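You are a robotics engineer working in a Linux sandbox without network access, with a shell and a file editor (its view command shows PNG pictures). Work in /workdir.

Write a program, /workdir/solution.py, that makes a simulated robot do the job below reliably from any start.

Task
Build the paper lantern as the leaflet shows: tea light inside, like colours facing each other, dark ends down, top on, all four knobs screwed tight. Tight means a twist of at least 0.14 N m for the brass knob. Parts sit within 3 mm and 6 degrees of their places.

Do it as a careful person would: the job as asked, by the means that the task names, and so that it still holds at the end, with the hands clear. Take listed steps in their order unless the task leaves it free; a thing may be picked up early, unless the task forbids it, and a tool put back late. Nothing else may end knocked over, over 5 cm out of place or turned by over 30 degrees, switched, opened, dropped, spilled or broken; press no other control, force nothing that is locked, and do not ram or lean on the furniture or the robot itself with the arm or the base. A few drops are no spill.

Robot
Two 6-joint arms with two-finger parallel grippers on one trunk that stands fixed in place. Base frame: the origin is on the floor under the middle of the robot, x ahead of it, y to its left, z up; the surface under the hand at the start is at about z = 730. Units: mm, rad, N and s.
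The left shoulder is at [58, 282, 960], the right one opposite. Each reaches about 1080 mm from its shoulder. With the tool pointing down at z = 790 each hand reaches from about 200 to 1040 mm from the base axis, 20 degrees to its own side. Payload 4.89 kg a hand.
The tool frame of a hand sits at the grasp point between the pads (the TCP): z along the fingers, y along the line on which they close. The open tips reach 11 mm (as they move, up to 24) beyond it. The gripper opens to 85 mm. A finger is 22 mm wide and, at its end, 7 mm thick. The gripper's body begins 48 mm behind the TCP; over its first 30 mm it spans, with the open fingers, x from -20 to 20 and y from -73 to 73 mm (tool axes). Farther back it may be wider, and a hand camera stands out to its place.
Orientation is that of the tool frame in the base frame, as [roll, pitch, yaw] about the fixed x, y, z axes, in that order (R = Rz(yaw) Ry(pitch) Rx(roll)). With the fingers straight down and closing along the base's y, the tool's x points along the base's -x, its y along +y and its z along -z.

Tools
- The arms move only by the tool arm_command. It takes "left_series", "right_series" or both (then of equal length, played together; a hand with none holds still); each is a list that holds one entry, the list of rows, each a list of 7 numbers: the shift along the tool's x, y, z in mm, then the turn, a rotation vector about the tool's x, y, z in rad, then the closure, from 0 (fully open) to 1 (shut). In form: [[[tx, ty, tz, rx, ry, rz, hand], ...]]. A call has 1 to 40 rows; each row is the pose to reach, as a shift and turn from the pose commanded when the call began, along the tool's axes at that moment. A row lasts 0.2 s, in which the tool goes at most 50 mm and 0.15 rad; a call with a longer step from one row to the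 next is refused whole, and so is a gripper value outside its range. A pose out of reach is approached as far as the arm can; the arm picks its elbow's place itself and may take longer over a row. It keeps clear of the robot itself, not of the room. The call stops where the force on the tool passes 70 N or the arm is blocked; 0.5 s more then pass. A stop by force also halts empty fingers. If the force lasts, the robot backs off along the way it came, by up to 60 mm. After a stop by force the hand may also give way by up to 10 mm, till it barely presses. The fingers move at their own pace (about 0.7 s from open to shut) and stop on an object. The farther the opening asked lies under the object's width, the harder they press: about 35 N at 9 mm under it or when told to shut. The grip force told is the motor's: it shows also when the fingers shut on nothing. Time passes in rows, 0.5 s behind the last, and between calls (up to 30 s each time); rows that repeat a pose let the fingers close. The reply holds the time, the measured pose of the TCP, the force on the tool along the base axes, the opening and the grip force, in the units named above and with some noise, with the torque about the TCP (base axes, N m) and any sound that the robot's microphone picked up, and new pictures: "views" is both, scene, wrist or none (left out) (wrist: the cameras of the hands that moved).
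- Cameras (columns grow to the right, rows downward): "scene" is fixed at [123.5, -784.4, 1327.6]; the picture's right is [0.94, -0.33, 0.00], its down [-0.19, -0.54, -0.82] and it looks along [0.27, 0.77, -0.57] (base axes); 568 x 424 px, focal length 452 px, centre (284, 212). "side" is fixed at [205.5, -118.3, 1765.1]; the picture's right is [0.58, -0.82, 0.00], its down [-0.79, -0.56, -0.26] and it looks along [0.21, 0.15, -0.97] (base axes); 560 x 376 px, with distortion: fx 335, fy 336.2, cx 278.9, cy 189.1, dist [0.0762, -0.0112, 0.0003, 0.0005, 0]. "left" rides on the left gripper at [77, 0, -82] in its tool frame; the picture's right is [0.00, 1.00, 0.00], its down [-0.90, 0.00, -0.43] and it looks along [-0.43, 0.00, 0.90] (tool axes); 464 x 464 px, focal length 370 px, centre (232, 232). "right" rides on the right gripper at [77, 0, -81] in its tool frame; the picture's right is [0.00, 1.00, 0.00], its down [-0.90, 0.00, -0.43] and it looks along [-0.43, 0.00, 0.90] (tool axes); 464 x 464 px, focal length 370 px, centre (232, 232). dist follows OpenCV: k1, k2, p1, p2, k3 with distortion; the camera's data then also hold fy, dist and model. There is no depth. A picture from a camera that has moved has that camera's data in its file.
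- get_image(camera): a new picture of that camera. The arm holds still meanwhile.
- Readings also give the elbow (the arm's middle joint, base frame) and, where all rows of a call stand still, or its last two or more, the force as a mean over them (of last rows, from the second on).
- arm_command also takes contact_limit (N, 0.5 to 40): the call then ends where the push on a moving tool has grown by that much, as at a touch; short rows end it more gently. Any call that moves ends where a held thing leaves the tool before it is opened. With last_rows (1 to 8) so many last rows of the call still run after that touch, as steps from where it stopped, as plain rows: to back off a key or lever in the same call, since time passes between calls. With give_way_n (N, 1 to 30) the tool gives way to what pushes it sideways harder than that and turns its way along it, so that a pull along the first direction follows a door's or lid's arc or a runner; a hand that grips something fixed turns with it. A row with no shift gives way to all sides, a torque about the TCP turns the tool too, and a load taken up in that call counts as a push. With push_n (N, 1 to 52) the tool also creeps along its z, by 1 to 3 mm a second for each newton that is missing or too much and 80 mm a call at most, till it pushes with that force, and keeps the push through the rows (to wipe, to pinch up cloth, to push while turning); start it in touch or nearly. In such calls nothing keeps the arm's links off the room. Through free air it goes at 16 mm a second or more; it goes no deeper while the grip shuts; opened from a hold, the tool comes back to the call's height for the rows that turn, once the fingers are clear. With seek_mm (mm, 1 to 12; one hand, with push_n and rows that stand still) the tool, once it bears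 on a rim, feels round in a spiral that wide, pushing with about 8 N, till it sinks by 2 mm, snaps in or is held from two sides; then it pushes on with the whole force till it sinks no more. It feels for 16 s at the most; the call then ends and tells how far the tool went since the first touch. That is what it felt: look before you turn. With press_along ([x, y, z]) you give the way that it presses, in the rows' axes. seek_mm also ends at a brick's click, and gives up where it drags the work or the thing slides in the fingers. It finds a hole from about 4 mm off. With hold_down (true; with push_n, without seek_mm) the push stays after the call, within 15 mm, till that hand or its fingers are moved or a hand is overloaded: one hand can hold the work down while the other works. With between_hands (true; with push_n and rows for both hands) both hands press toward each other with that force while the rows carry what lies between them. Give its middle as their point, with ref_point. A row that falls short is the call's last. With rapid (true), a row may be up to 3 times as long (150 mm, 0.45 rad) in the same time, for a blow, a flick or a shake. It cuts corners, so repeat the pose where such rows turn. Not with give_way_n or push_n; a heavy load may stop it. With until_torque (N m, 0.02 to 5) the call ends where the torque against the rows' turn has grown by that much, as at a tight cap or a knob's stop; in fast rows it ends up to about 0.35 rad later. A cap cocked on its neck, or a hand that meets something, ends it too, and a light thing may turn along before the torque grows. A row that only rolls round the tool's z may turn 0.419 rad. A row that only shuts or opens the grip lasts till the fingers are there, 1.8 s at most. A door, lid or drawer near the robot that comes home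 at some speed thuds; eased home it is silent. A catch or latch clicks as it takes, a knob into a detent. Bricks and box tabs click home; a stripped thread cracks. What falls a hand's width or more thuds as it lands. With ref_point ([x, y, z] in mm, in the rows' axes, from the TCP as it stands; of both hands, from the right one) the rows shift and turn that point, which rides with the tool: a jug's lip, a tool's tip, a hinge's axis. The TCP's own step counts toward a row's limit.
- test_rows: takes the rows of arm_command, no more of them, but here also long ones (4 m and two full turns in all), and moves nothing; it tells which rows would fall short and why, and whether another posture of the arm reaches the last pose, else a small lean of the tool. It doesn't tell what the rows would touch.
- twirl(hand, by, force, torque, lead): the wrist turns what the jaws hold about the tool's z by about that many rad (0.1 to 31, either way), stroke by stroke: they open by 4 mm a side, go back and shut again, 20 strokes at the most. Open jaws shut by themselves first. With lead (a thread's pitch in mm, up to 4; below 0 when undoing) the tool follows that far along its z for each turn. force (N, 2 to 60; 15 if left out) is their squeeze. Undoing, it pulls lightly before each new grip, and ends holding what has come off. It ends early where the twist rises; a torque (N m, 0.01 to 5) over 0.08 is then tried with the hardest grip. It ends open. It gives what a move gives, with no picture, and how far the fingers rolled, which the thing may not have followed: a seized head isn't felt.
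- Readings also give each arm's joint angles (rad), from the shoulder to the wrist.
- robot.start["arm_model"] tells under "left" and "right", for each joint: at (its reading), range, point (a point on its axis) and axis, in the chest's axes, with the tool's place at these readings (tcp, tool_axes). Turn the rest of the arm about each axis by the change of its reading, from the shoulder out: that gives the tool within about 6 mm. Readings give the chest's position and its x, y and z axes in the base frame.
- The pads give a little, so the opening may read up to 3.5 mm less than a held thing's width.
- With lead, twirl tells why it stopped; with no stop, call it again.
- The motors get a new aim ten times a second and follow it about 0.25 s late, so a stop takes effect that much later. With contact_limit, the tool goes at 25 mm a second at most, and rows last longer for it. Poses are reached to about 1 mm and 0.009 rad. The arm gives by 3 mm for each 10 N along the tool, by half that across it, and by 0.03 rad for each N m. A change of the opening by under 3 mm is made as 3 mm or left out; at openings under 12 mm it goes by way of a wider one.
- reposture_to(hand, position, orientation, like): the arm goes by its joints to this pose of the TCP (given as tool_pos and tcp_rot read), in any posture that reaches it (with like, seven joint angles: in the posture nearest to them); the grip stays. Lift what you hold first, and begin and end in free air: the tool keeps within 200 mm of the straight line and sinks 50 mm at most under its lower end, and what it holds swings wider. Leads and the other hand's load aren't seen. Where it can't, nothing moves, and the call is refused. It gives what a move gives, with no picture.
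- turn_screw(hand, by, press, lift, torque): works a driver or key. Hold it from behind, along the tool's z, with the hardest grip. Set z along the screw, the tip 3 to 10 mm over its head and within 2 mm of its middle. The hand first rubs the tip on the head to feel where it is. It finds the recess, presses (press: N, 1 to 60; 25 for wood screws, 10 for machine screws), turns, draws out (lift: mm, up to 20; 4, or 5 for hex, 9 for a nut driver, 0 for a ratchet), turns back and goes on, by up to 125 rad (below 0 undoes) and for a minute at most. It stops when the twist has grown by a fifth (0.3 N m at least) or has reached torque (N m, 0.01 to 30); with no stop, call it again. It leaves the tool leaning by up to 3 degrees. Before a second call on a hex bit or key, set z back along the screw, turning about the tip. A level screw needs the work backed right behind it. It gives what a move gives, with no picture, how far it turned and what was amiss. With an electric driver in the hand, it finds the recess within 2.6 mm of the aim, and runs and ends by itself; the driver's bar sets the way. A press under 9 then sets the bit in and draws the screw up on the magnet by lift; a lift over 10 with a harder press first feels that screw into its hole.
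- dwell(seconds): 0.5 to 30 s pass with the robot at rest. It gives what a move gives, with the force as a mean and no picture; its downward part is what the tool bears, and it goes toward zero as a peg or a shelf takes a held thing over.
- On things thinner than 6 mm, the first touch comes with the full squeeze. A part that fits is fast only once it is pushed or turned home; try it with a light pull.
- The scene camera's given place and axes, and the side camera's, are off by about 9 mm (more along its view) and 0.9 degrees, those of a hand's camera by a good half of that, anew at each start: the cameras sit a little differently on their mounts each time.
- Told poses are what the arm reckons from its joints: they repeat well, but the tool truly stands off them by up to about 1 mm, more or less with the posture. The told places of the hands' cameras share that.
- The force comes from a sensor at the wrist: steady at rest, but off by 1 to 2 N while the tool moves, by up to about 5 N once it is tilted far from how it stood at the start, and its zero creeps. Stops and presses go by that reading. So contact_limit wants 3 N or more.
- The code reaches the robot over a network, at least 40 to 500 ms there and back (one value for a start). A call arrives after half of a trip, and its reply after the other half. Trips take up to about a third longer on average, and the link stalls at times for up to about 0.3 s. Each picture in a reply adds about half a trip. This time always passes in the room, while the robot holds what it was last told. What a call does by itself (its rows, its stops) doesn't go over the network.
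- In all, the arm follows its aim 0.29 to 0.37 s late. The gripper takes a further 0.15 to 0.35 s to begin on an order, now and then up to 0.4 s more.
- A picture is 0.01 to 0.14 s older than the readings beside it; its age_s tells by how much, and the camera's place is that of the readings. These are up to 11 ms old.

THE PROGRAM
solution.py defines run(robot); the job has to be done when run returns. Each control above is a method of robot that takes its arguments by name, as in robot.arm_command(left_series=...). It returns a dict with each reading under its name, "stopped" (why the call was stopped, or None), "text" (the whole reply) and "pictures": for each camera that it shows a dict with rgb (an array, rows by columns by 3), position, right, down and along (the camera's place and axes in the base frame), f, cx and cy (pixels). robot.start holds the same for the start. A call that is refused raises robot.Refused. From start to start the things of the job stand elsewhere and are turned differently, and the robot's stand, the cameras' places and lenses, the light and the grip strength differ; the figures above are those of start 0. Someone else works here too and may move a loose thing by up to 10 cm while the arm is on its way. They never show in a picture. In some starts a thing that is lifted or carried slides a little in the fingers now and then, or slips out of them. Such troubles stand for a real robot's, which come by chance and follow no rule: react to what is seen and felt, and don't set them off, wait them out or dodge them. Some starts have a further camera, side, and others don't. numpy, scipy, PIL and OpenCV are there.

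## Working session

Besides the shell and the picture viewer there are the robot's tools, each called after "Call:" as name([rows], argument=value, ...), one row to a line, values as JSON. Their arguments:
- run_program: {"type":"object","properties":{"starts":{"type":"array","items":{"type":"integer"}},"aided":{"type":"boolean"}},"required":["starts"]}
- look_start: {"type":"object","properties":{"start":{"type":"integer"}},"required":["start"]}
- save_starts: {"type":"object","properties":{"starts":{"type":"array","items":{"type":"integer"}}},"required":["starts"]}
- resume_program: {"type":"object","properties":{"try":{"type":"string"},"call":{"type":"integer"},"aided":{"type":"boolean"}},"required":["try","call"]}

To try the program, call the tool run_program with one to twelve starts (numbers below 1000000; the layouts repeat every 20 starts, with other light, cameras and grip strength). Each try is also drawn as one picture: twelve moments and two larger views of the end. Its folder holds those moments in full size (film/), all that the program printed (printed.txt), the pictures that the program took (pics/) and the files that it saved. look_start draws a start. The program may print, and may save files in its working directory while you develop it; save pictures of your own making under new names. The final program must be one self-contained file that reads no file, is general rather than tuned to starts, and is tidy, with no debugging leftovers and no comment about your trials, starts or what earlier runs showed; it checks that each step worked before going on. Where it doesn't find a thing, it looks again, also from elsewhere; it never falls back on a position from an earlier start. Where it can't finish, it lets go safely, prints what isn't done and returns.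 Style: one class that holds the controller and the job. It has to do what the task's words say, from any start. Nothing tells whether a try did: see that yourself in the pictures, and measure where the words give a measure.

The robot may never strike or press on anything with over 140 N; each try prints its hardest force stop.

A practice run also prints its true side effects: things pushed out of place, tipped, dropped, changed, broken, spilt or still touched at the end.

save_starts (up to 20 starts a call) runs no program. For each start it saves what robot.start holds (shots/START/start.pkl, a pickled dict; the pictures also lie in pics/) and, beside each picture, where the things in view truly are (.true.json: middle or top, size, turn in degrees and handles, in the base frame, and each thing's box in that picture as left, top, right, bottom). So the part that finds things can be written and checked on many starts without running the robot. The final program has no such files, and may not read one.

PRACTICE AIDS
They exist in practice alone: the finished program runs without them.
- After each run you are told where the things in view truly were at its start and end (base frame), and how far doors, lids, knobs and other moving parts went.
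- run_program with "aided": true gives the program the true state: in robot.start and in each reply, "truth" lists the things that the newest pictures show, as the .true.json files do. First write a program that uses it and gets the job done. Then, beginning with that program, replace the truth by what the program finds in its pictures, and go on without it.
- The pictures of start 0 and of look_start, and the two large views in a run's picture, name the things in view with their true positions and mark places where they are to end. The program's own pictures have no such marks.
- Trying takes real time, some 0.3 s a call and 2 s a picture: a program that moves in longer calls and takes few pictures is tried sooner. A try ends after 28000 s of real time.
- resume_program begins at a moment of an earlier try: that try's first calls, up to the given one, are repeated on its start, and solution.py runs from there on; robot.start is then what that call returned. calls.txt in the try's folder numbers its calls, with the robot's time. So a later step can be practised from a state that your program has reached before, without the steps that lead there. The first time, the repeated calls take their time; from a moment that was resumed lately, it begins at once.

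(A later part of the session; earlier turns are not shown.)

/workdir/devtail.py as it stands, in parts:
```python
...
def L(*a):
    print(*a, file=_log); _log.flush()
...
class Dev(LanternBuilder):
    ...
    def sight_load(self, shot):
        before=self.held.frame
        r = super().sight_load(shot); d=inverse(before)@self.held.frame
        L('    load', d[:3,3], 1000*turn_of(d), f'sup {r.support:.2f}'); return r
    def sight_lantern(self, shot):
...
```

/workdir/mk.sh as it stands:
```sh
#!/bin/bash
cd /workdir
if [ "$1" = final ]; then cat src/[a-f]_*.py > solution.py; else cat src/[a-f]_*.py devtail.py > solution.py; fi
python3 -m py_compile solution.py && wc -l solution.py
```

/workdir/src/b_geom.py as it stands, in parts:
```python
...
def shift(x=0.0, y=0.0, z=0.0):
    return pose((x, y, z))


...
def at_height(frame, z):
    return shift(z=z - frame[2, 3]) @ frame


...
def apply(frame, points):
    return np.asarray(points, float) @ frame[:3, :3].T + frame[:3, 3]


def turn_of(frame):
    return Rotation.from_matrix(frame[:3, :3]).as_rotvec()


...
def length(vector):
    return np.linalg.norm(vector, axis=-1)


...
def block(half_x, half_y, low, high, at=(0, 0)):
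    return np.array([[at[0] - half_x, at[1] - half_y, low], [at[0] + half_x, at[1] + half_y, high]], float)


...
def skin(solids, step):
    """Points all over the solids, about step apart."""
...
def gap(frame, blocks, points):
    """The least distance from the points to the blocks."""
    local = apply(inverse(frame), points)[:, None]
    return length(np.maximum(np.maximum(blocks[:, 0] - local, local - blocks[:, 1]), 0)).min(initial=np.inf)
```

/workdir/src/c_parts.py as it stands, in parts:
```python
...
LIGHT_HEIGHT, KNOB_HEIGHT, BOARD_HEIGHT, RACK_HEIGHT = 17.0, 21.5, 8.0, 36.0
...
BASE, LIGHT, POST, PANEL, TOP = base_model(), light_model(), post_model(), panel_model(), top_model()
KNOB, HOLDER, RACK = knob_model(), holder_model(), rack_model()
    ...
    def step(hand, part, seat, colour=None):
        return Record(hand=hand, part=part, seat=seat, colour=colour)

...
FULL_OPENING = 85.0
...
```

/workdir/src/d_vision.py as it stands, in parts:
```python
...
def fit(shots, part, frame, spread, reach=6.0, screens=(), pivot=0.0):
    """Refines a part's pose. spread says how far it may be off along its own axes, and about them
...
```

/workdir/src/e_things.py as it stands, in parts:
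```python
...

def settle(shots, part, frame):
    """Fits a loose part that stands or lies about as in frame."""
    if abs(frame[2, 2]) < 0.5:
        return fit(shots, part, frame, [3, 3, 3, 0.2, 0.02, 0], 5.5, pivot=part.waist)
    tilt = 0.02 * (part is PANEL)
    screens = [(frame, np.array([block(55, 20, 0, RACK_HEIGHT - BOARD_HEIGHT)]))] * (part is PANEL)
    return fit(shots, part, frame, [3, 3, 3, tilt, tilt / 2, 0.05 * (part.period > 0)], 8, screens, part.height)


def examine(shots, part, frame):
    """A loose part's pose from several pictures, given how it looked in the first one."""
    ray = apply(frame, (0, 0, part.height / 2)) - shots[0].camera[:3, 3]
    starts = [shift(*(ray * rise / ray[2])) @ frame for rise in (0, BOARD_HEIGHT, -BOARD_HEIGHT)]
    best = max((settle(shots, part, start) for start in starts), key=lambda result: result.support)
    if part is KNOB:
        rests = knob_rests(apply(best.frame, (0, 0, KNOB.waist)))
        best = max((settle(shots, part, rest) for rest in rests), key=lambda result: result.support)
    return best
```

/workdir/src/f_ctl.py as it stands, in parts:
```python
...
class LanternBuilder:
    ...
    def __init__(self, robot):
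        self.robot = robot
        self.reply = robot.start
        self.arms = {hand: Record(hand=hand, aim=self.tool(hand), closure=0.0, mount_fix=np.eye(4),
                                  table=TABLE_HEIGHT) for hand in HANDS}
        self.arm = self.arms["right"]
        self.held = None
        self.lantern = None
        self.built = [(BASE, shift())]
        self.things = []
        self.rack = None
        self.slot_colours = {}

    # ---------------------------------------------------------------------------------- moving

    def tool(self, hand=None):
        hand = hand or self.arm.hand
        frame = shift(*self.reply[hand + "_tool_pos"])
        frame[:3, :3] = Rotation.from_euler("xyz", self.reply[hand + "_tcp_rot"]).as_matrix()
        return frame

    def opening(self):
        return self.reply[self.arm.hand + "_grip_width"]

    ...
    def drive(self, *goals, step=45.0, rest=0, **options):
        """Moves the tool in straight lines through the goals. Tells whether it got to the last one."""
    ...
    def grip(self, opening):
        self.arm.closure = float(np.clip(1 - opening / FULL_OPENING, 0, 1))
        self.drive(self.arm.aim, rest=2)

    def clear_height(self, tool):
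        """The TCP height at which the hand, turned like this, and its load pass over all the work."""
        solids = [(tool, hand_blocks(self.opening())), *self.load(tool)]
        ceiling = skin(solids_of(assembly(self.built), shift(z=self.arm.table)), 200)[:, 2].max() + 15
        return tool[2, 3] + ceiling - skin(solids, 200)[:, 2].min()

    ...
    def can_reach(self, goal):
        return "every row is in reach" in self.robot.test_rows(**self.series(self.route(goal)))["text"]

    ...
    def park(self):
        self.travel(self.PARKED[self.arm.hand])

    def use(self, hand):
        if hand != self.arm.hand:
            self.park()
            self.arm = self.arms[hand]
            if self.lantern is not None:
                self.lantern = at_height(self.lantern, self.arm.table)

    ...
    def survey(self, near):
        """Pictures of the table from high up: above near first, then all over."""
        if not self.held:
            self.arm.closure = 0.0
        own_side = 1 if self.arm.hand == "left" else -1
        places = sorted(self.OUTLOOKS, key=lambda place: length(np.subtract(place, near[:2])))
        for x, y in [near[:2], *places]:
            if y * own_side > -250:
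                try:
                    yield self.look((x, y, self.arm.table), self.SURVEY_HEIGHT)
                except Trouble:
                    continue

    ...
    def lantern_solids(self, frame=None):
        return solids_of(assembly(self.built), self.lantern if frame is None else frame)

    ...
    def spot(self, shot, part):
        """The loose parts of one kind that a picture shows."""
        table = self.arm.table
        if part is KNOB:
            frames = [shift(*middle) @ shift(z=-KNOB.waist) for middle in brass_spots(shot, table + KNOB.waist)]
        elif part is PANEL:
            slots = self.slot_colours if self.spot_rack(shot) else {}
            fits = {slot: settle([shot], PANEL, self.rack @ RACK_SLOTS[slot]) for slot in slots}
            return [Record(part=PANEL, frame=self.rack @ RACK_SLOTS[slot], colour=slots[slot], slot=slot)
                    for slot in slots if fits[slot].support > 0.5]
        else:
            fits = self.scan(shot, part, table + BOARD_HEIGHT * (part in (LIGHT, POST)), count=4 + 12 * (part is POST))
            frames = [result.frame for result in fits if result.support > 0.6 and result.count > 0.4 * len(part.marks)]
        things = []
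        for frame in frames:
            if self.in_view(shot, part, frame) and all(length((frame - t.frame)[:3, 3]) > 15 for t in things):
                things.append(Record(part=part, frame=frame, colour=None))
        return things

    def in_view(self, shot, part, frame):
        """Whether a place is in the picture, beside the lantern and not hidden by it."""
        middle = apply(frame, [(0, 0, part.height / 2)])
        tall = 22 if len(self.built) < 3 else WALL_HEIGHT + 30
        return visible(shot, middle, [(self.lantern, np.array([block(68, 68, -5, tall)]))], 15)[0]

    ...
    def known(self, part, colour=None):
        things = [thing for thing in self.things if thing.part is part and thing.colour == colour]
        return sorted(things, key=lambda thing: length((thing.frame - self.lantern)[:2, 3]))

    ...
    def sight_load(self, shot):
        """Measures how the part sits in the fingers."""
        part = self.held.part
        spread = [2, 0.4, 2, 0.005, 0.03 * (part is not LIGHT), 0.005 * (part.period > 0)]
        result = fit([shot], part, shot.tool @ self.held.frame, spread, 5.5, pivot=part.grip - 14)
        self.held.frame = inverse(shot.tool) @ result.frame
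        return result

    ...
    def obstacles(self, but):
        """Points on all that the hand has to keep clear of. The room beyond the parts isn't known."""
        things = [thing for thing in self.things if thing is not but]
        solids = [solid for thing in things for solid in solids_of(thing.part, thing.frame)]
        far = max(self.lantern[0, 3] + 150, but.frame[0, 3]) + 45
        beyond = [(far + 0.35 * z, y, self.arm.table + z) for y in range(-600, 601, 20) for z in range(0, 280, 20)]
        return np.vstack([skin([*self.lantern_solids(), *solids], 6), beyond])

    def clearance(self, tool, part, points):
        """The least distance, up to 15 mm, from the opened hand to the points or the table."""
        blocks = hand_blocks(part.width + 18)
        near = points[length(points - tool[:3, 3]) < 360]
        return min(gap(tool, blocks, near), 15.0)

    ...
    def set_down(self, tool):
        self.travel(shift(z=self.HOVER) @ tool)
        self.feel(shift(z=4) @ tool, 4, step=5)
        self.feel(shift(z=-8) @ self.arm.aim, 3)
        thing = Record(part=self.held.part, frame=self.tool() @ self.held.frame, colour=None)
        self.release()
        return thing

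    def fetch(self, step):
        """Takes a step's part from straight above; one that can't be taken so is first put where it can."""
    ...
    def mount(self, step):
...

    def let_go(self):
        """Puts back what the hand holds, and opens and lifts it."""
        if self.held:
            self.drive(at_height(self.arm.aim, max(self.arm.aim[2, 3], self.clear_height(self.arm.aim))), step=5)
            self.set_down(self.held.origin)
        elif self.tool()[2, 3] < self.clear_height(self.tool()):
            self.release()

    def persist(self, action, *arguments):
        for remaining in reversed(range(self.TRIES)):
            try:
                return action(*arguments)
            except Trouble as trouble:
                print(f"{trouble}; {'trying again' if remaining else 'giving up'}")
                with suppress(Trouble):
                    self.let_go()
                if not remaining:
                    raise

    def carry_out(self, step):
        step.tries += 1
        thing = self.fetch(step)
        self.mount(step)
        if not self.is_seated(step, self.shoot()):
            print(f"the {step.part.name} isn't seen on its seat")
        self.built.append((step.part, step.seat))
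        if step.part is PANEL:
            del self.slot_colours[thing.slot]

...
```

View /workdir/v/a.png

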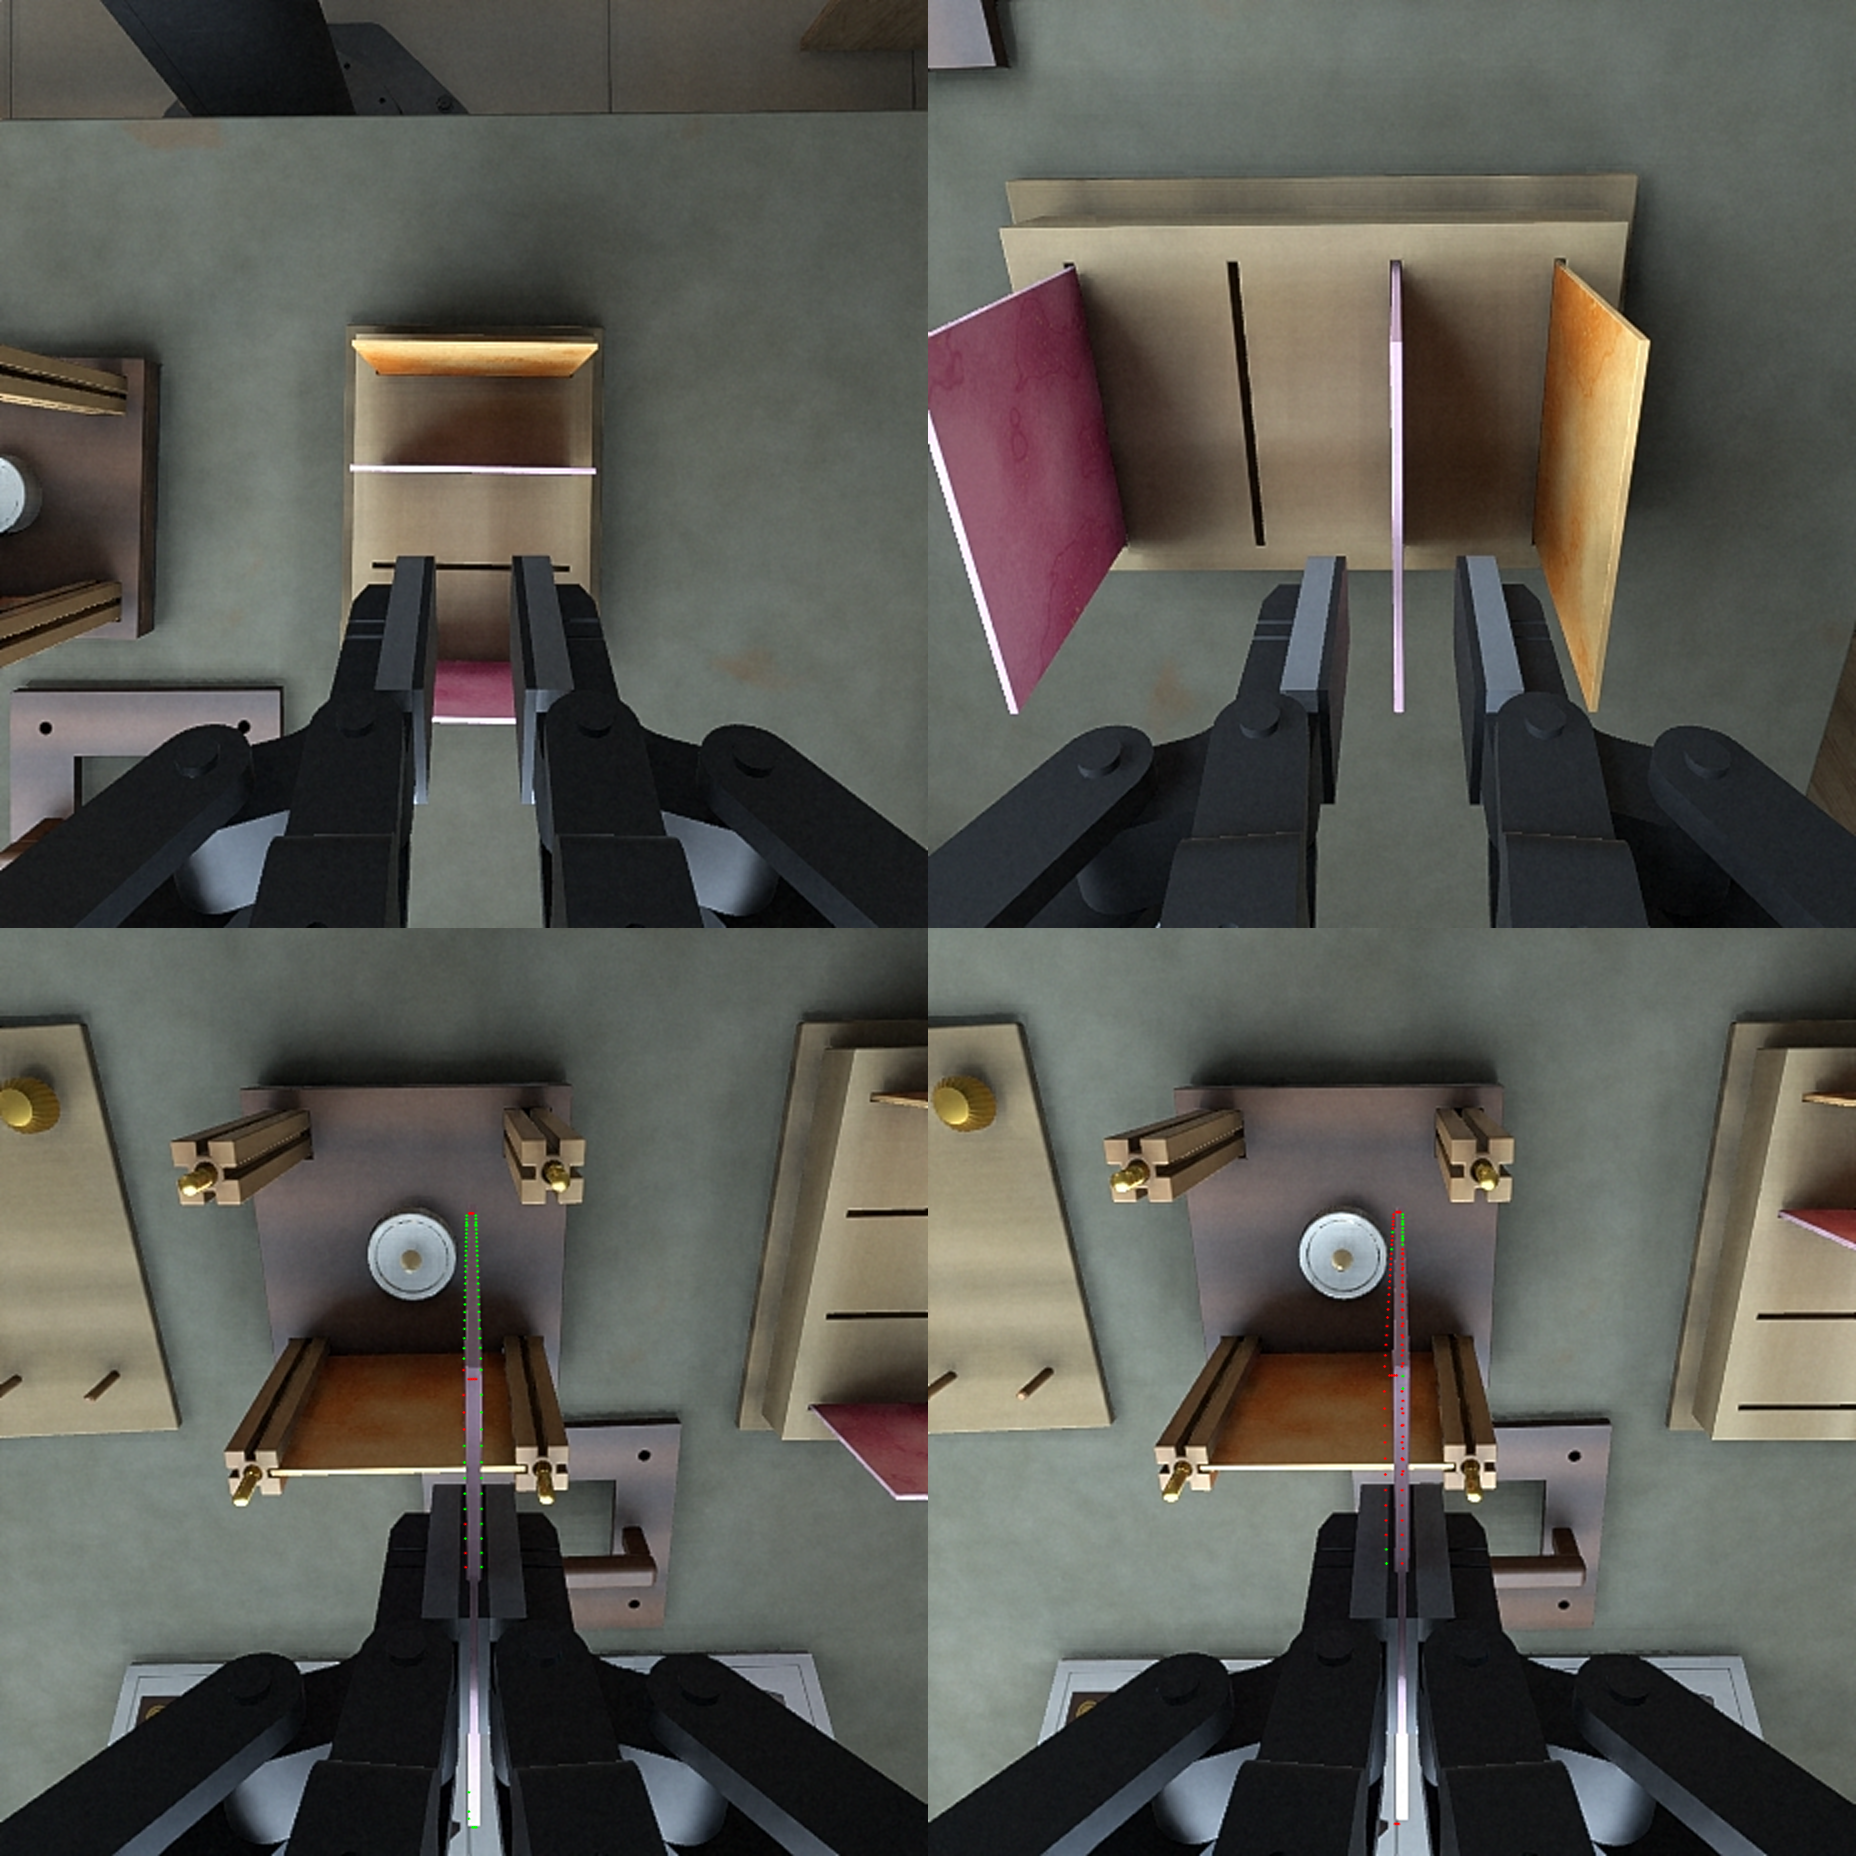

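```bash
cd /workdir && python3 - <<'E'
def sub(p,a,b):
    s=open(p).read(); assert s.count(a)==1,(p,a,s.count(a)); open(p,'w').write(s.replace(a,b))
p='src/e_things.py'
sub(p,'''    tilt = 0.02 * (part is PANEL)
    screens = [(frame, np.array([block(55, 20, 0, RACK_HEIGHT - BOARD_HEIGHT)]))] * (part is PANEL)
    return fit(shots, part, frame, [3, 3, 3, tilt, tilt / 2, 0.05 * (part.period > 0)], 8, screens, part.height)
''','''    if part is PANEL:
        rack = [(frame, np.array([block(55, 20, 0, RACK_HEIGHT - BOARD_HEIGHT)]))]
        return fit(shots, part, frame, [2, 2, 0.1, 0.02, 0, 0.03], 5.5, rack, part.height)
    return fit(shots, part, frame, [3, 3, 1, 0, 0, 0.05 * (part.period > 0)], 8)
''')
sub(p,'''    ray = apply(frame, (0, 0, part.height / 2)) - shots[0].camera[:3, 3]
    starts = [shift(*(ray * rise / ray[2])) @ frame for rise in (0, BOARD_HEIGHT, -BOARD_HEIGHT)]
    best = max((settle(shots, part, start) for start in starts), key=lambda result: result.support)
''','''    rises = (0,) if part is PANEL else (0, BOARD_HEIGHT, -BOARD_HEIGHT)
    fits = [settle(shots, part, along_ray(shots[0], part, frame, rise)) for rise in rises]
    best = max(fits, key=lambda result: result.support + 0.1 * (result is fits[0]))
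''')
sub(p,'''def settle(''','''def along_ray(shot, part, frame, rise):
    """The pose that is higher by rise, and in which the part's head stays in its place in the picture."""
    ray = apply(frame, (0, 0, part.height)) - shot.camera[:3, 3]
    return shift(*(ray * rise / ray[2])) @ frame


def settle(''')
p='src/f_ctl.py'
sub(p,'''        things = []
        for frame in frames:
''','''        things = []
        for frame in frames:
            if part is not HOLDER:
                frame = along_ray(shot, part, frame, self.ground(frame[:3, 3]) - frame[2, 3])
''')
sub(p,'''    def in_view(''','''    def ground(self, point):
        """The height of the table at a point, or of the holder's board."""
        on_board = any(gap(thing.frame, HOLDER.solids[0][1], [(*point[:2], self.arm.table)]) < 2
                       for thing in self.known(HOLDER))
        return self.arm.table + BOARD_HEIGHT * on_board

    def in_view(''')
sub(p,'''        return np.vstack([skin([*self.lantern_solids(), *solids], 6), beyond])''','''        points = np.vstack([skin([*self.lantern_solids(), *solids], 6), beyond])
        return points[points[:, 2] > self.ground(but.frame[:3, 3]) + 3]''')
sub(p,'''self.clearance(tool, part, points[points[:, 2] > middle[2] - over + 3]) < 3 \\
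                    or not self.can_reach(tool):''','''self.clearance(tool, part, points) < 3 or not self.can_reach(tool):''')
sub(p,'''        spread = [2, 0.4, 2, 0.005, 0.03 * (part is not LIGHT), 0.005 * (part.period > 0)]
''','''        spread = [0.7, 0.4, 1, 0.005, 0.01 * (part is not LIGHT), 0.005 * (part.period > 0)]
        if part is PANEL:
            spread = [0, 0.4, 0, 0.005, 0, 0.005]
''')
sub(p,'''        thing = self.fetch(step)
        self.mount(step)
''','''        if not self.held:
            step.thing = self.fetch(step)
        self.mount(step)
''')
sub(p,"del self.slot_colours[thing.slot]","del self.slot_colours[step.thing.slot]")
sub(p,'''                with suppress(Trouble):
                    self.let_go()
                if not remaining:
                    raise
''','''                with suppress(Trouble):
                    self.back_off()
                if not remaining:
                    raise
''')
a=open(p).read(); i=a.index('    def let_go'); j=a.index('    def persist')
open(p,'w').write(a[:i]+'''    def back_off(self):
        """Lifts the hand straight out of the work; an empty hand opens first."""
        height = self.clear_height(self.arm.aim)
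        if self.arm.aim[2, 3] < height:
            if not self.held:
                self.grip(min(self.opening() + 12, FULL_OPENING))
            self.drive(at_height(self.arm.aim, height), step=6)

'''+a[j:])
sub(p,'''        self.park()


def run''','''            if self.held:
                self.set_down(self.held.origin)
        self.park()


def run''')
p='devtail.py'
sub(p,'''        L('    load', d[:3,3], 1000*turn_of(d), f'sup {r.support:.2f}'); return r''','''        tr=''
        if self.truth:
            P=self.held.part; hh={'tea light':18,'top':23}.get(P.name,P.height/2); c=apply(shot.tool@before,(0,0,hh))
            t=min(self.truth,key=lambda t:length(np.array(t['centre'])-c))
            tr=('TRUE', t['name'][-5:], (shot.tool@before)[:3,:3].T@(np.array(t['centre'])-c-(0,0,730-self.arm.table)), 'tilt', t['tilt'])
        L('    load', d[:3,3], 1000*turn_of(d), f'sup {r.support:.2f}', *tr); return r''')
E
./mk.sh
```

```text
1315 solution.py
```

Call:
run_program(starts=[21,22,23,25,27,28], aided=true)

```text
start 21: the program ran to its end; ended at 1384 s after 340 calls; force stops 0; side effects: none; picture: runs/016_start21/film.png
truly, at the start (base frame, mm): lantern base middle [435.0, -3.0, 802.0], turned -92.0 degrees; battery tea light middle [431.0, -233.0, 756.0], turned -89.0 degrees; grooved post middle [495.0, -157.0, 793.0], turned -89.0 degrees; grooved post middle [496.0, -207.0, 793.0], turned -89.0 degrees; grooved post middle [496.0, -257.0, 793.0], turned -89.0 degrees; grooved post middle [497.0, -307.0, 793.0], turned -89.0 degrees; orange paper panel middle [379.0, 227.0, 790.0], turned -91.0 degrees; pink paper panel middle [424.0, 226.0, 790.0], turned -91.0 degrees; orange paper panel middle [469.0,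 225.0, 790.0], turned -91.0 degrees; pink paper panel middle [514.0, 224.0, 790.0], turned -91.0 degrees; lantern top middle [602.0, 61.0, 753.0], turned -90.0 degrees; brass knob middle [368.0, -159.0, 749.0], turned -89.0 degrees; brass knob middle [389.0, -396.0, 741.0], turned -53.0 degrees; brass knob middle [298.0, -231.0, 741.0], turned 128.0 degrees; brass knob middle [491.0, -396.0, 741.0], turned 92.0 degrees; panel holder middle [447.0, 225.0, 748.0], turned -91.0 degrees
truly, at the end (base frame, mm): lantern base middle [434.0, -4.0, 802.0], turned -92.0 degrees; battery tea light middle [433.0, -3.0, 765.0], turned -91.0 degrees; grooved post middle [486.0, 45.0, 802.0], turned 0.0 degrees; grooved post middle [483.0, -55.0, 802.0], turned -3.0 degrees; grooved post middle [385.0, 48.0, 802.0], turned -1.0 degrees; grooved post middle [383.0, -52.0, 802.0], turned -92.0 degrees; orange paper panel middle [385.0, -2.0, 804.0], turned 89.0 degrees; pink paper panel middle [435.0, 46.0, 804.0], turned 178.0 degrees; orange paper panel middle [485.0, -4.0, 804.0], turned 88.0 degrees; pink paper panel middle [433.0, -54.0, 804.0], turned 178.0 degrees; lantern top middle [435.0, -3.0, 880.0], turned -92.0 degrees; brass knob middle [485.0, 45.0, 876.0], turned -90.0 degrees; brass knob middle [386.0, 48.0, 876.0], turned -83.0 degrees; brass knob middle [483.0, -55.0, 876.0], turned 99.0 degrees; brass knob middle [383.0, -52.0, 876.0], turned 61.0 degrees; orange t-shirt middle [651.0, 603.0, 766.0], its own corners (two of the hem, then the upper outer ends) [[655.0, 524.0, 735.0], [647.0, 596.0, 735.0], [749.0, 652.0, 735.0], [574.0, 548.0, 735.0]], the middle of its top edge [674.0, 687.0, 739.0], 21% lying open
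The lantern is built.

start 22: the program ran to its end; ended at 671 s after 402 calls; force stops 0; side effects: none; picture: runs/016_start22/film.png
truly, at the start (base frame, mm): lantern base middle [428.0, -4.0, 802.0], turned -105.0 degrees; battery tea light middle [437.0, -230.0, 756.0], turned -90.0 degrees; grooved post middle [502.0, -155.0, 793.0], turned -90.0 degrees; grooved post middle [502.0, -205.0, 793.0], turned -90.0 degrees; grooved post middle [502.0, -255.0, 793.0], turned -90.0 degrees; grooved post middle [502.0, -305.0, 793.0], turned -90.0 degrees; orange paper panel middle [376.0, 270.0, 790.0], turned -98.0 degrees; pink paper panel middle [420.0, 264.0, 790.0], turned -98.0 degrees; orange paper panel middle [465.0, 257.0, 790.0], turned -98.0 degrees; pink paper panel middle [509.0, 251.0, 790.0], turned -98.0 degrees; lantern top middle [617.0, 79.0, 753.0], turned -96.0 degrees; brass knob middle [375.0, -155.0, 749.0], turned -90.0 degrees; brass knob middle [304.0, -273.0, 741.0], turned 97.0 degrees; brass knob middle [576.0, -240.0, 741.0], turned 60.0 degrees; brass knob middle [357.0, -383.0, 741.0], turned -13.0 degrees; post holder middle [440.0, -230.0, 749.0], turned -90.0 degrees
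truly, at the end (base frame, mm): lantern base middle [428.0, -4.0, 802.0], turned -105.0 degrees; battery tea light middle [427.0, -4.0, 765.0], turned -104.0 degrees; grooved post middle [489.0, 32.0, 802.0], turned 166.0 degrees; grooved post middle [464.0, -65.0, 802.0], turned -17.0 degrees; grooved post middle [392.0, 57.0, 802.0], turned 165.0 degrees; grooved post middle [367.0, -41.0, 802.0], turned -105.0 degrees; orange paper panel middle [380.0, 9.0, 804.0], turned 75.0 degrees; pink paper panel middle [445.0, 126.0, 731.0], turned 172.0 degrees; orange paper panel middle [477.0, -16.0, 804.0], turned 75.0 degrees; pink paper panel middle [440.0, 44.0, 804.0], turned 165.0 degrees; lantern top middle [617.0, 79.0, 753.0], turned -96.0 degrees; brass knob middle [375.0, -155.0, 749.0], turned -90.0 degrees; brass knob middle [304.0, -273.0, 741.0], turned 97.0 degrees; brass knob middle [576.0, -240.0, 741.0], turned 60.0 degrees; brass knob middle [357.0, -383.0, 741.0], turned -13.0 degrees; panel holder middle [443.0, 260.0, 748.0], turned -98.0 degrees
the panel slipped out of the fingers; trying again
the panel slipped out of the fingers; trying again
no panel was found; trying again
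no panel was found; trying again
no panel was found; trying again
no panel was found; giving up
Not done: panel, top, knob, knob, knob, knob

start 23: the program ran to its end; ended at 1030 s after 536 calls; force stops 0; side effects: none; picture: runs/016_start23/film.png
truly, at the start (base frame, mm): lantern base middle [469.0, -65.0, 802.0], turned -101.0 degrees; battery tea light middle [487.0, -330.0, 756.0], turned -90.0 degrees; grooved post middle [552.0, -255.0, 793.0], turned -90.0 degrees; grooved post middle [552.0, -305.0, 793.0], turned -90.0 degrees; grooved post middle [552.0, -355.0, 793.0], turned -90.0 degrees; grooved post middle [552.0, -405.0, 793.0], turned -90.0 degrees; orange paper panel middle [420.0, 165.0, 790.0], turned -106.0 degrees; pink paper panel middle [464.0, 152.0, 790.0], turned -106.0 degrees; orange paper panel middle [507.0, 140.0, 790.0], turned -106.0 degrees; pink paper panel middle [550.0, 127.0, 790.0], turned -106.0 degrees; lantern top middle [665.0, -29.0, 753.0], turned -88.0 degrees; brass knob middle [425.0, -255.0, 749.0], turned -90.0 degrees; brass knob middle [638.0, -359.0, 741.0], turned 1.0 degrees; brass knob middle [352.0, -455.0, 741.0], turned -54.0 degrees; brass knob middle [419.0, -513.0, 741.0], turned 166.0 degrees; panel holder middle [485.0, 146.0, 748.0], turned -106.0 degrees
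truly, at the end (base frame, mm): lantern base middle [475.0, -73.0, 802.0], turned -97.0 degrees; battery tea light middle [474.0, -73.0, 765.0], turned -97.0 degrees; grooved post middle [531.0, -30.0, 802.0], turned 173.0 degrees; grooved post middle [518.0, -129.0, 802.0], turned 173.0 degrees; grooved post middle [432.0, -18.0, 802.0], turned -7.0 degrees; grooved post middle [419.0, -116.0, 802.0], turned -98.0 degrees; orange paper panel middle [420.0, 165.0, 790.0], turned -106.0 degrees; pink paper panel middle [463.0, 152.0, 790.0], turned -106.0 degrees; orange paper panel middle [500.0, 119.0, 804.0], turned -106.0 degrees; pink paper panel middle [550.0, 127.0, 790.0], turned -106.0 degrees; lantern top middle [665.0, -29.0, 753.0], turned -88.0 degrees; brass knob middle [425.0, -255.0, 749.0], turned -90.0 degrees; brass knob middle [638.0, -359.0, 741.0], turned 1.0 degrees; brass knob middle [352.0, -455.0, 741.0], turned -54.0 degrees; brass knob middle [419.0, -513.0, 741.0], turned 166.0 degrees; post holder middle [490.0, -330.0, 749.0], turned -90.0 degrees
the panel doesn't go in; trying again
the panel doesn't go in; trying again
the panel doesn't go in; trying again
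the panel doesn't go in; trying again
the panel doesn't go in; trying again
the panel doesn't go in; giving up
Not done: panel, panel, panel, panel, top, knob, knob, knob, knob

start 25: the program ran to its end; ended at 1433 s after 429 calls; force stops 0; side effects: none; picture: runs/016_start25/film.png
truly, at the start (base frame, mm): lantern base middle [519.0, -44.0, 802.0], turned -66.0 degrees; battery tea light middle [537.0, -280.0, 756.0], turned -90.0 degrees; grooved post middle [602.0, -205.0, 793.0], turned -90.0 degrees; grooved post middle [602.0, -255.0, 793.0], turned -90.0 degrees; grooved post middle [602.0, -305.0, 793.0], turned -90.0 degrees; grooved post middle [602.0, -355.0, 793.0], turned -90.0 degrees; orange paper panel middle [465.0, 178.0, 790.0], turned -89.0 degrees; pink paper panel middle [510.0, 179.0, 790.0], turned -89.0 degrees; orange paper panel middle [555.0, 180.0, 790.0], turned -89.0 degrees; pink paper panel middle [600.0, 182.0, 790.0], turned -89.0 degrees; lantern top middle [700.0, 2.0, 753.0], turned -90.0 degrees; brass knob middle [475.0, -205.0, 749.0], turned -90.0 degrees; brass knob middle [677.0, -316.0, 741.0], turned 102.0 degrees; brass knob middle [435.0, -430.0, 741.0], turned 84.0 degrees; brass knob middle [388.0, -382.0, 740.0], turned -79.0 degrees; panel holder middle [533.0, 180.0, 748.0], turned -89.0 degrees
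truly, at the end (base frame, mm): lantern base middle [519.0, -43.0, 802.0], turned -66.0 degrees; battery tea light middle [518.0, -44.0, 765.0], turned -57.0 degrees; grooved post middle [544.0, 23.0, 802.0], turned 22.0 degrees; grooved post middle [585.0, -68.0, 802.0], turned 25.0 degrees; grooved post middle [453.0, -19.0, 802.0], turned -157.0 degrees; grooved post middle [494.0, -110.0, 802.0], turned -66.0 degrees; orange paper panel middle [474.0, -63.0, 804.0], turned -65.0 degrees; pink paper panel middle [498.0, 2.0, 804.0], turned 25.0 degrees; orange paper panel middle [564.0, -23.0, 804.0], turned -66.0 degrees; pink paper panel middle [540.0, -90.0, 804.0], turned 25.0 degrees; lantern top middle [519.0, -43.0, 880.0], turned 114.0 degrees; brass knob middle [544.0, 23.0, 876.0], turned -127.0 degrees; brass knob middle [585.0, -69.0, 876.0], turned 106.0 degrees; brass knob middle [494.0, -109.0, 876.0], turned 70.0 degrees; brass knob middle [453.0, -18.0, 876.0], turned -162.0 degrees; post holder middle [541.0, -280.0, 749.0], turned -90.0 degrees
it isn't clear how the knob lies; trying again
it isn't clear how the knob lies; trying again
it isn't clear how the knob lies; trying again
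The lantern is built.

start 27: the program ran to its end; ended at 210 s after 118 calls; force stops 0; side effects: none; picture: runs/016_start27/film.png
truly, at the start (base frame, mm): lantern base middle [519.0, 1.0, 802.0], turned -60.0 degrees; battery tea light middle [537.0, -230.0, 756.0], turned -90.0 degrees; grooved post middle [602.0, -155.0, 793.0], turned -90.0 degrees; grooved post middle [602.0, -205.0, 793.0], turned -90.0 degrees; grooved post middle [602.0, -255.0, 793.0], turned -90.0 degrees; grooved post middle [602.0, -305.0, 793.0], turned -90.0 degrees; orange paper panel middle [467.0, 216.0, 790.0], turned -72.0 degrees; pink paper panel middle [510.0, 230.0, 790.0], turned -72.0 degrees; orange paper panel middle [553.0, 244.0, 790.0], turned -72.0 degrees; pink paper panel middle [596.0, 258.0, 790.0], turned -72.0 degrees; lantern top middle [700.0, 50.0, 753.0], turned -90.0 degrees; brass knob middle [475.0, -155.0, 749.0], turned -90.0 degrees; brass knob middle [445.0, -381.0, 741.0], turned -163.0 degrees; brass knob middle [389.0, -253.0, 741.0], turned 96.0 degrees; brass knob middle [770.0, -211.0, 741.0], turned 29.0 degrees; panel holder middle [531.0, 237.0, 748.0], turned -72.0 degrees
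truly, at the end (base frame, mm): lantern base middle [519.0, 1.0, 802.0], turned -60.0 degrees; battery tea light middle [537.0, -230.0, 756.0], turned -98.0 degrees; grooved post middle [602.0, -155.0, 793.0], turned -90.0 degrees; grooved post middle [602.0, -205.0, 793.0], turned -90.0 degrees; grooved post middle [602.0, -255.0, 793.0], turned -90.0 degrees; grooved post middle [602.0, -305.0, 793.0], turned -90.0 degrees; orange paper panel middle [467.0, 216.0, 790.0], turned -72.0 degrees; pink paper panel middle [510.0, 230.0, 790.0], turned -72.0 degrees; orange paper panel middle [553.0, 244.0, 790.0], turned -72.0 degrees; pink paper panel middle [596.0, 258.0, 790.0], turned -72.0 degrees; lantern top middle [700.0, 50.0, 753.0], turned -90.0 degrees; brass knob middle [475.0, -155.0, 749.0], turned -90.0 degrees; brass knob middle [445.0, -381.0, 741.0], turned -163.0 degrees; brass knob middle [389.0, -253.0, 741.0], turned 96.0 degrees; brass knob middle [770.0, -211.0, 741.0], turned 29.0 degrees; panel holder middle [531.0, 237.0, 748.0], turned -72.0 degrees
the tea light jams above its seat; trying again
the tea light jams above its seat; trying again
the tea light jams above its seat; trying again
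the tea light jams above its seat; trying again
the tea light jams above its seat; trying again
the tea light jams above its seat; giving up
Not done: tea light, post, post, post, post, panel, panel, panel, panel, top, knob, knob, knob, knob

start 28: the program ran to its end; ended at 368 s after 187 calls; force stops 0; side effects: none; picture: runs/016_start28/film.png
truly, at the start (base frame, mm): lantern base middle [433.0, 32.0, 802.0], turned -99.0 degrees; battery tea light middle [437.0, -230.0, 756.0], turned -90.0 degrees; grooved post middle [502.0, -155.0, 793.0], turned -90.0 degrees; grooved post middle [502.0, -205.0, 793.0], turned -90.0 degrees; grooved post middle [502.0, -255.0, 793.0], turned -90.0 degrees; grooved post middle [502.0, -305.0, 793.0], turned -90.0 degrees; orange paper panel middle [366.0, 256.0, 790.0], turned -99.0 degrees; pink paper panel middle [410.0, 249.0, 790.0], turned -99.0 degrees; orange paper panel middle [455.0, 242.0, 790.0], turned -99.0 degrees; pink paper panel middle [499.0, 235.0, 790.0], turned -99.0 degrees; lantern top middle [600.0, 50.0, 753.0], turned -90.0 degrees; brass knob middle [375.0, -155.0, 749.0], turned -90.0 degrees; brass knob middle [582.0, -260.0, 741.0], turned -118.0 degrees; brass knob middle [298.0, -242.0, 741.0], turned -119.0 degrees; brass knob middle [280.0, -344.0, 741.0], turned 98.0 degrees; post holder middle [440.0, -230.0, 749.0], turned -90.0 degrees
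truly, at the end (base frame, mm): lantern base middle [433.0, 32.0, 802.0], turned -99.0 degrees; battery tea light middle [433.0, 33.0, 765.0], turned -99.0 degrees; grooved post middle [433.0, -82.0, 739.0], turned -109.0 degrees; grooved post middle [491.0, 74.0, 802.0], turned 171.0 degrees; grooved post middle [475.0, -24.0, 802.0], turned -9.0 degrees; grooved post middle [502.0, -305.0, 793.0], turned -90.0 degrees; orange paper panel middle [366.0, 256.0, 790.0], turned -99.0 degrees; pink paper panel middle [410.0, 249.0, 790.0], turned -99.0 degrees; orange paper panel middle [455.0, 242.0, 790.0], turned -99.0 degrees; pink paper panel middle [499.0, 235.0, 790.0], turned -99.0 degrees; lantern top middle [600.0, 50.0, 753.0], turned -90.0 degrees; brass knob middle [375.0, -155.0, 749.0], turned -90.0 degrees; brass knob middle [582.0, -260.0, 741.0], turned -118.0 degrees; brass knob middle [298.0, -242.0, 741.0], turned -119.0 degrees; brass knob middle [280.0, -344.0, 741.0], turned 98.0 degrees; orange t-shirt middle [651.0, 603.0, 766.0], its own corners (two of the hem, then the upper outer ends) [[655.0, 524.0, 735.0], [647.0, 596.0, 735.0], [749.0, 652.0, 735.0], [574.0, 548.0, 735.0]], the middle of its top edge [674.0, 687.0, 739.0], 21% lying open
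the post slipped out of the fingers; trying again
the post slipped out of the fingers; trying again
the post jams above its seat; trying again
the post jams above its seat; trying again
the post jams above its seat; trying again
the post jams above its seat; trying again
the post jams above its seat; giving up
Not done: post, post, post, panel, panel, panel, panel, top, knob, knob, knob, knob
```

```bash
cd /workdir && cat > lg.sh <<'E'
#!/bin/bash
# usage: lg.sh run from_pattern n
sed 's/the force on the tool changed by as much as/F/; s/ (\(left\|right\) hand): / /; s/F was a.*//; s/  */ /g; s/mount\///; s/fetch\///; s/slide_home\/slide_home/slide/; s/sight_load\///' runs/$1/log.txt | grep -v calibrate | awk -v pat="$2" '$0~pat{p=1} p' | head -${3:-40} | cut -c1-170
E
chmod +x lg.sh; echo 22; ./lg.sh 016_start22 "STEP panel" 200 | grep -B4 -A1 "left the tool"; echo 23; ./lg.sh 016_start23 "STEP panel" 18; echo 27; ./lg.sh 016_start27 "STEP tea" 18; echo 28;  ./lg.sh 016_start28 "STEP post" 80 | grep -v "seated\|examine\|lantern" | head -44
```

```text
22
 shot 49 locate/look t=398.6 [454.6 263.1 990.8] -0.00 0.45
 shot 50 close_in t=404.1 [421.6 262.6 882. ] 1.42 0.00
 examine [-0.45 0.57 0. ] axis [ 0.01 -0. 1. ] sup 0.92 [1.0, 0.86]
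 pick [420.97 263.44 737.2 ] axis [ 0.01 -0. 1. ] tool [421.58 263.35 837.2 ] 1.42 -0.00
 stop pick/pick t=411.4 [421.3 263.5 873.2] goal [421.58 263.35 873.2 ] F [0.4, 0.2, -0.7] w 0.0 8 the held thing left the tool; the commanded pose i 
TROUBLE the panel slipped out of the fingers
--
 shot 53 close_in t=430.2 [421.1 262.9 882.1] 1.42 -0.00
 examine [0.05 0.25 0. ] axis [ 0. -0. 1.] sup 0.90 [0.88, 0.87]
 pick [421.43 262.99 737.26] axis [ 0. -0. 1.] tool [421.72 262.94 837.26] 1.42 -0.00
 picked w 2.0
 stop line_up/travel t=440.9 [421.8 59.5 988.7] goal [421.39 -29.78 986.24] F [-0.1, 1.0, -0.1] w 0.0 13 the held thing left the tool; the commanded pose thud
TROUBLE the panel slipped out of the fingers
23
STEP panel orange t 329.0
 shot 37 locate/look t=332.9 [540.9 140.3 992.3] 0.00 0.44
 shot 38 close_in t=340.1 [506.9 139.9 882.7] 1.29 -0.00
 examine [0.79 0.63 0. ] axis [-0.01 0. 1. ] sup 0.93 [0.97, 0.84]
 pick [506.96 140.72 737.41] axis [-0.01 0. 1. ] tool [506.44 140.87 837.41] 1.29 -0.00
 picked w 2.1
 shot 39 line_up t=356.4 [494.1 -69.5 986.7] -1.76 0.00
 load [ 0. -0.39 0. ] [ 3.32 0. -1.91] sup 0.62 TRUE panel [-0.08 0.27 -9.19] tilt 0
 lantern True [-0.24 0.67] 2.0 sup 0.88
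 stop enter_grooves/poise t=360.8 [519.2 -78.8 965.4] goal [518.94 -78.28 957.77] F [-0.1, 0.3, 1.4] w 2.1 4 
 stop enter_grooves t=362.6 [519.3 -79. 965.7] goal [519.2 -78.8 954.4] F [0.2, 0.0, 0.8] w 2.1 4 
 stop enter_grooves/poise t=367.7 [519.2 -78.4 964.9] goal [518.63 -78.84 959.04] F [0.6, 0.8, 1.4] w 2.1 3 
 stop enter_grooves t=369.4 [519.5 -78.6 965. ] goal [519.2 -78.4 953.9] F [1.1, -0.3, 0.7] w 2.1 4 
 stop enter_grooves t=374.6 [517.9 -77.9 964.7] goal [517.91 -77.98 951.24] F [1.0, 1.0, 1.2] w 2.1 3 
 stop enter_grooves t=379.8 [518.3 -78.2 964.7] goal [518.87 -78.09 951.19] F [0.3, 2.2, 2.1] w 2.1 4 
 stop enter_grooves/poise t=384.9 [518.3 -78.7 964.7] goal [517.32 -78.04 959.12] F [0.9, 2.2, 1.8] w 2.1 4 
 stop enter_grooves t=386.6 [517.4 -78.3 964.6] goal [518.3 -78.7 953.7] F [0.3, 0.8, 0.7] w 2.1 4 
 shot 40 line_up t=390.8 [494.2 -69.3 986.4] -1.76 0.01
27
STEP tea light None t 77.6
 shot 17 locate/look t=82.2 [ 572.4 -229.9 948.8] -0.00 0.45
 shot 18 close_in t=85.9 [ 538.2 -230.2 812.3] 0.00 0.00
 examine [0.22 0.09 0.84] axis [0. 0. 1.] sup 0.92 [1.0, 0.88]
 pick [ 538.01 -229.92 738.09] axis [0. 0. 1.] tool [ 538.01 -229.92 768.09] -0.00 -0.00
 picked w 37.4
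 shot 19 line_up t=97.1 [518.7 0.5 945.4] -1.04 -0.00
 load [ 0.27 -0.02 0.14] [-0.02 0. 0. ] sup 0.25 TRUE light [-0.29 0.6 -6.74] tilt 0
 lantern True [-0.08 0.23] -1.3 sup 0.92
 stop slide t=102.9 [519.9 1. 782. ] goal [519.56 1.17 770.52] F [0.2, -1.2, 1.2] w 36.7 3 
 stop slide t=104.7 [520. 1. 782.1] goal [519.9 1. 770.52] F [0.0, -0.9, 0.8] w 36.7 6 
TROUBLE the tea light jams above its seat
STEP tea light None t 110.0
 shot 20 line_up t=112.0 [519.9 1.4 945.3] -1.05 -0.00
 load [ 0.1 -0.11 0.37] [ 0.07 -0. 0. ] sup 0.27 TRUE light [-0.79 0.6 -6.78] tilt 0
 lantern True [-0.14 -0.04] 0.7 sup 0.92
 stop slide t=120.1 [519.6 1.5 782.2] goal [519.49 1.21 770.16] F [-0.2, -1.3, 1.4] w 36.7 4 
 stop slide t=121.9 [519.6 1.5 782.2] goal [519.6 1.5 770.16] F [-0.4, -1.4, 1.2] w 36.7 6 
28
STEP post None t 129.6
 shot 21 locate/look t=133.9 [ 535.6 -155.6 997. ] -0.00 0.44
 shot 22 close_in t=140.3 [ 501.4 -155.4 891.9] 1.55 -0.00
 pick [ 502.24 -155.26 737.44] axis [0. 0. 1.] tool [ 502.24 -155.26 847.44] 1.57 -0.00
 picked w 18.0
 stop line_up/travel t=151.9 [ 498. -72.8 1004.2] goal [ 490.58 74.3 1016.4 ] F [0.9, -0.4, 0.3] w 0.0 9 the held thing left the tool; the commanded pose thud
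TROUBLE the post slipped out of the fingers
STEP post None t 151.9
 shot 23 locate/look t=155.7 [ 536.5 -205.2 997. ] 0.00 0.45
 shot 24 close_in t=162.4 [ 502.7 -205.4 892.4] 1.55 0.00
 pick [ 502.73 -205.33 737.83] axis [0. 0. 1.] tool [ 502.73 -205.33 847.83] 1.57 -0.00
 picked w 18.0
 shot 25 line_up t=176.3 [ 490.9 73.4 1015.7] -0.16 0.00
 load [-0.64 -0.31 -1.83] [-1.71 -1.92 0.2 ] sup 0.83 TRUE post [ 0.31 -0.49 -5.09] tilt 0
 stop slide t=191.1 [490.9 73.8 860.3] goal [491.28 73.69 852.43] F [1.0, 0.8, 1.4] w 18.0 8 
 stop slide t=193.1 [490.9 73.9 860.3] goal [490.9 73.8 852.43] F [1.2, 0.4, 1.4] w 18.0 6 
 home 2.9
 shot 26 t=197.5 [491.2 73.5 905.5] -0.16 0.00
STEP post None t 197.5
 shot 27 locate/look t=201.8 [ 538.1 -255.7 997.1] 0.01 0.45
 shot 28 close_in t=207.9 [ 503.5 -255.4 892. ] -1.57 -0.00
 pick [ 502.45 -255.61 737.57] axis [0. 0. 1.] tool [ 502.45 -255.61 847.57] -1.58 -0.00
 picked w 18.0
 shot 29 line_up t=221.4 [ 475.1 -25. 1016.2] -0.16 0.00
 load [-0.16 0.17 0.67] [-1.73 4.04 -0.15] sup 0.84 TRUE post [-0.82 0.14 -0.84] tilt 0
 stop slide t=233.1 [475.8 -25.1 881.3] goal [475.25 -24.85 861.7 ] F [0.3, 0.1, 1.0] w 4.8 26 F was 
TROUBLE the post slipped out of the fingers
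STEP post None t 237.3
 shot 30 locate/look t=241.1 [ 538.3 -304.8 996.5] 0.01 0.45
 shot 31 close_in t=246.1 [ 503.5 -305.6 891.6] 0.01 0.00
 pick [ 502.57 -305.41 737.34] axis [0. 0. 1.] tool [ 502.57 -305.41 847.34] 0.01 -0.00
 picked w 18.0
 shot 32 line_up t=258.9 [ 476.2 -24.7 1016.2] -0.14 0.00
 load [-0.23 0.03 0.04] [-0.49 2.7 -0.12] sup 0.98 TRUE post [-0.88 0.62 -0.8 ] tilt 0
 stop slide t=266.6 [476.3 -25.1 966.8] goal [475.83 -24.99 862.35] F [0.4, 1.1, 0.9] w 18.0 5 
 stop slide t=268.0 [476.4 -24.9 966.8] goal [475.83 -24.99 862.35] F [0.2, 1.1, 1.8] w 18.0 3 
 stop slide t=269.5 [476.2 -24.6 966.8] goal [475.83 -24.99 862.35] F [-0.3, 0.6, 1.3] w 18.0 3 
 stop slide t=271.1 [476.2 -24.9 966.8] goal [476.2 -24.6 851.35] F [-0.1, 0.1, 0.9] w 18.0 4 
 stop slide t=273.2 [476.4 -24.8 966.8] goal [476.2 -24.9 851.35] F [-0.1, 0.1, 1.2] w 18.0 6 
TROUBLE the post jams above its seat
STEP post None t 275.4
 shot 33 line_up t=277.6 [ 475.1 -25.3 1016. ] -0.14 0.00
 load [-0.16 -0.2 0.07] [-1.89 2.46 -0.05] sup 0.95 TRUE post [-0.63 0.18 -0.65] tilt 0
 stop slide t=285.0 [476.4 -24.2 966.8] goal [475.76 -24.76 862.29] F [0.4, 0.2, 1.5] w 18.0 5 
```

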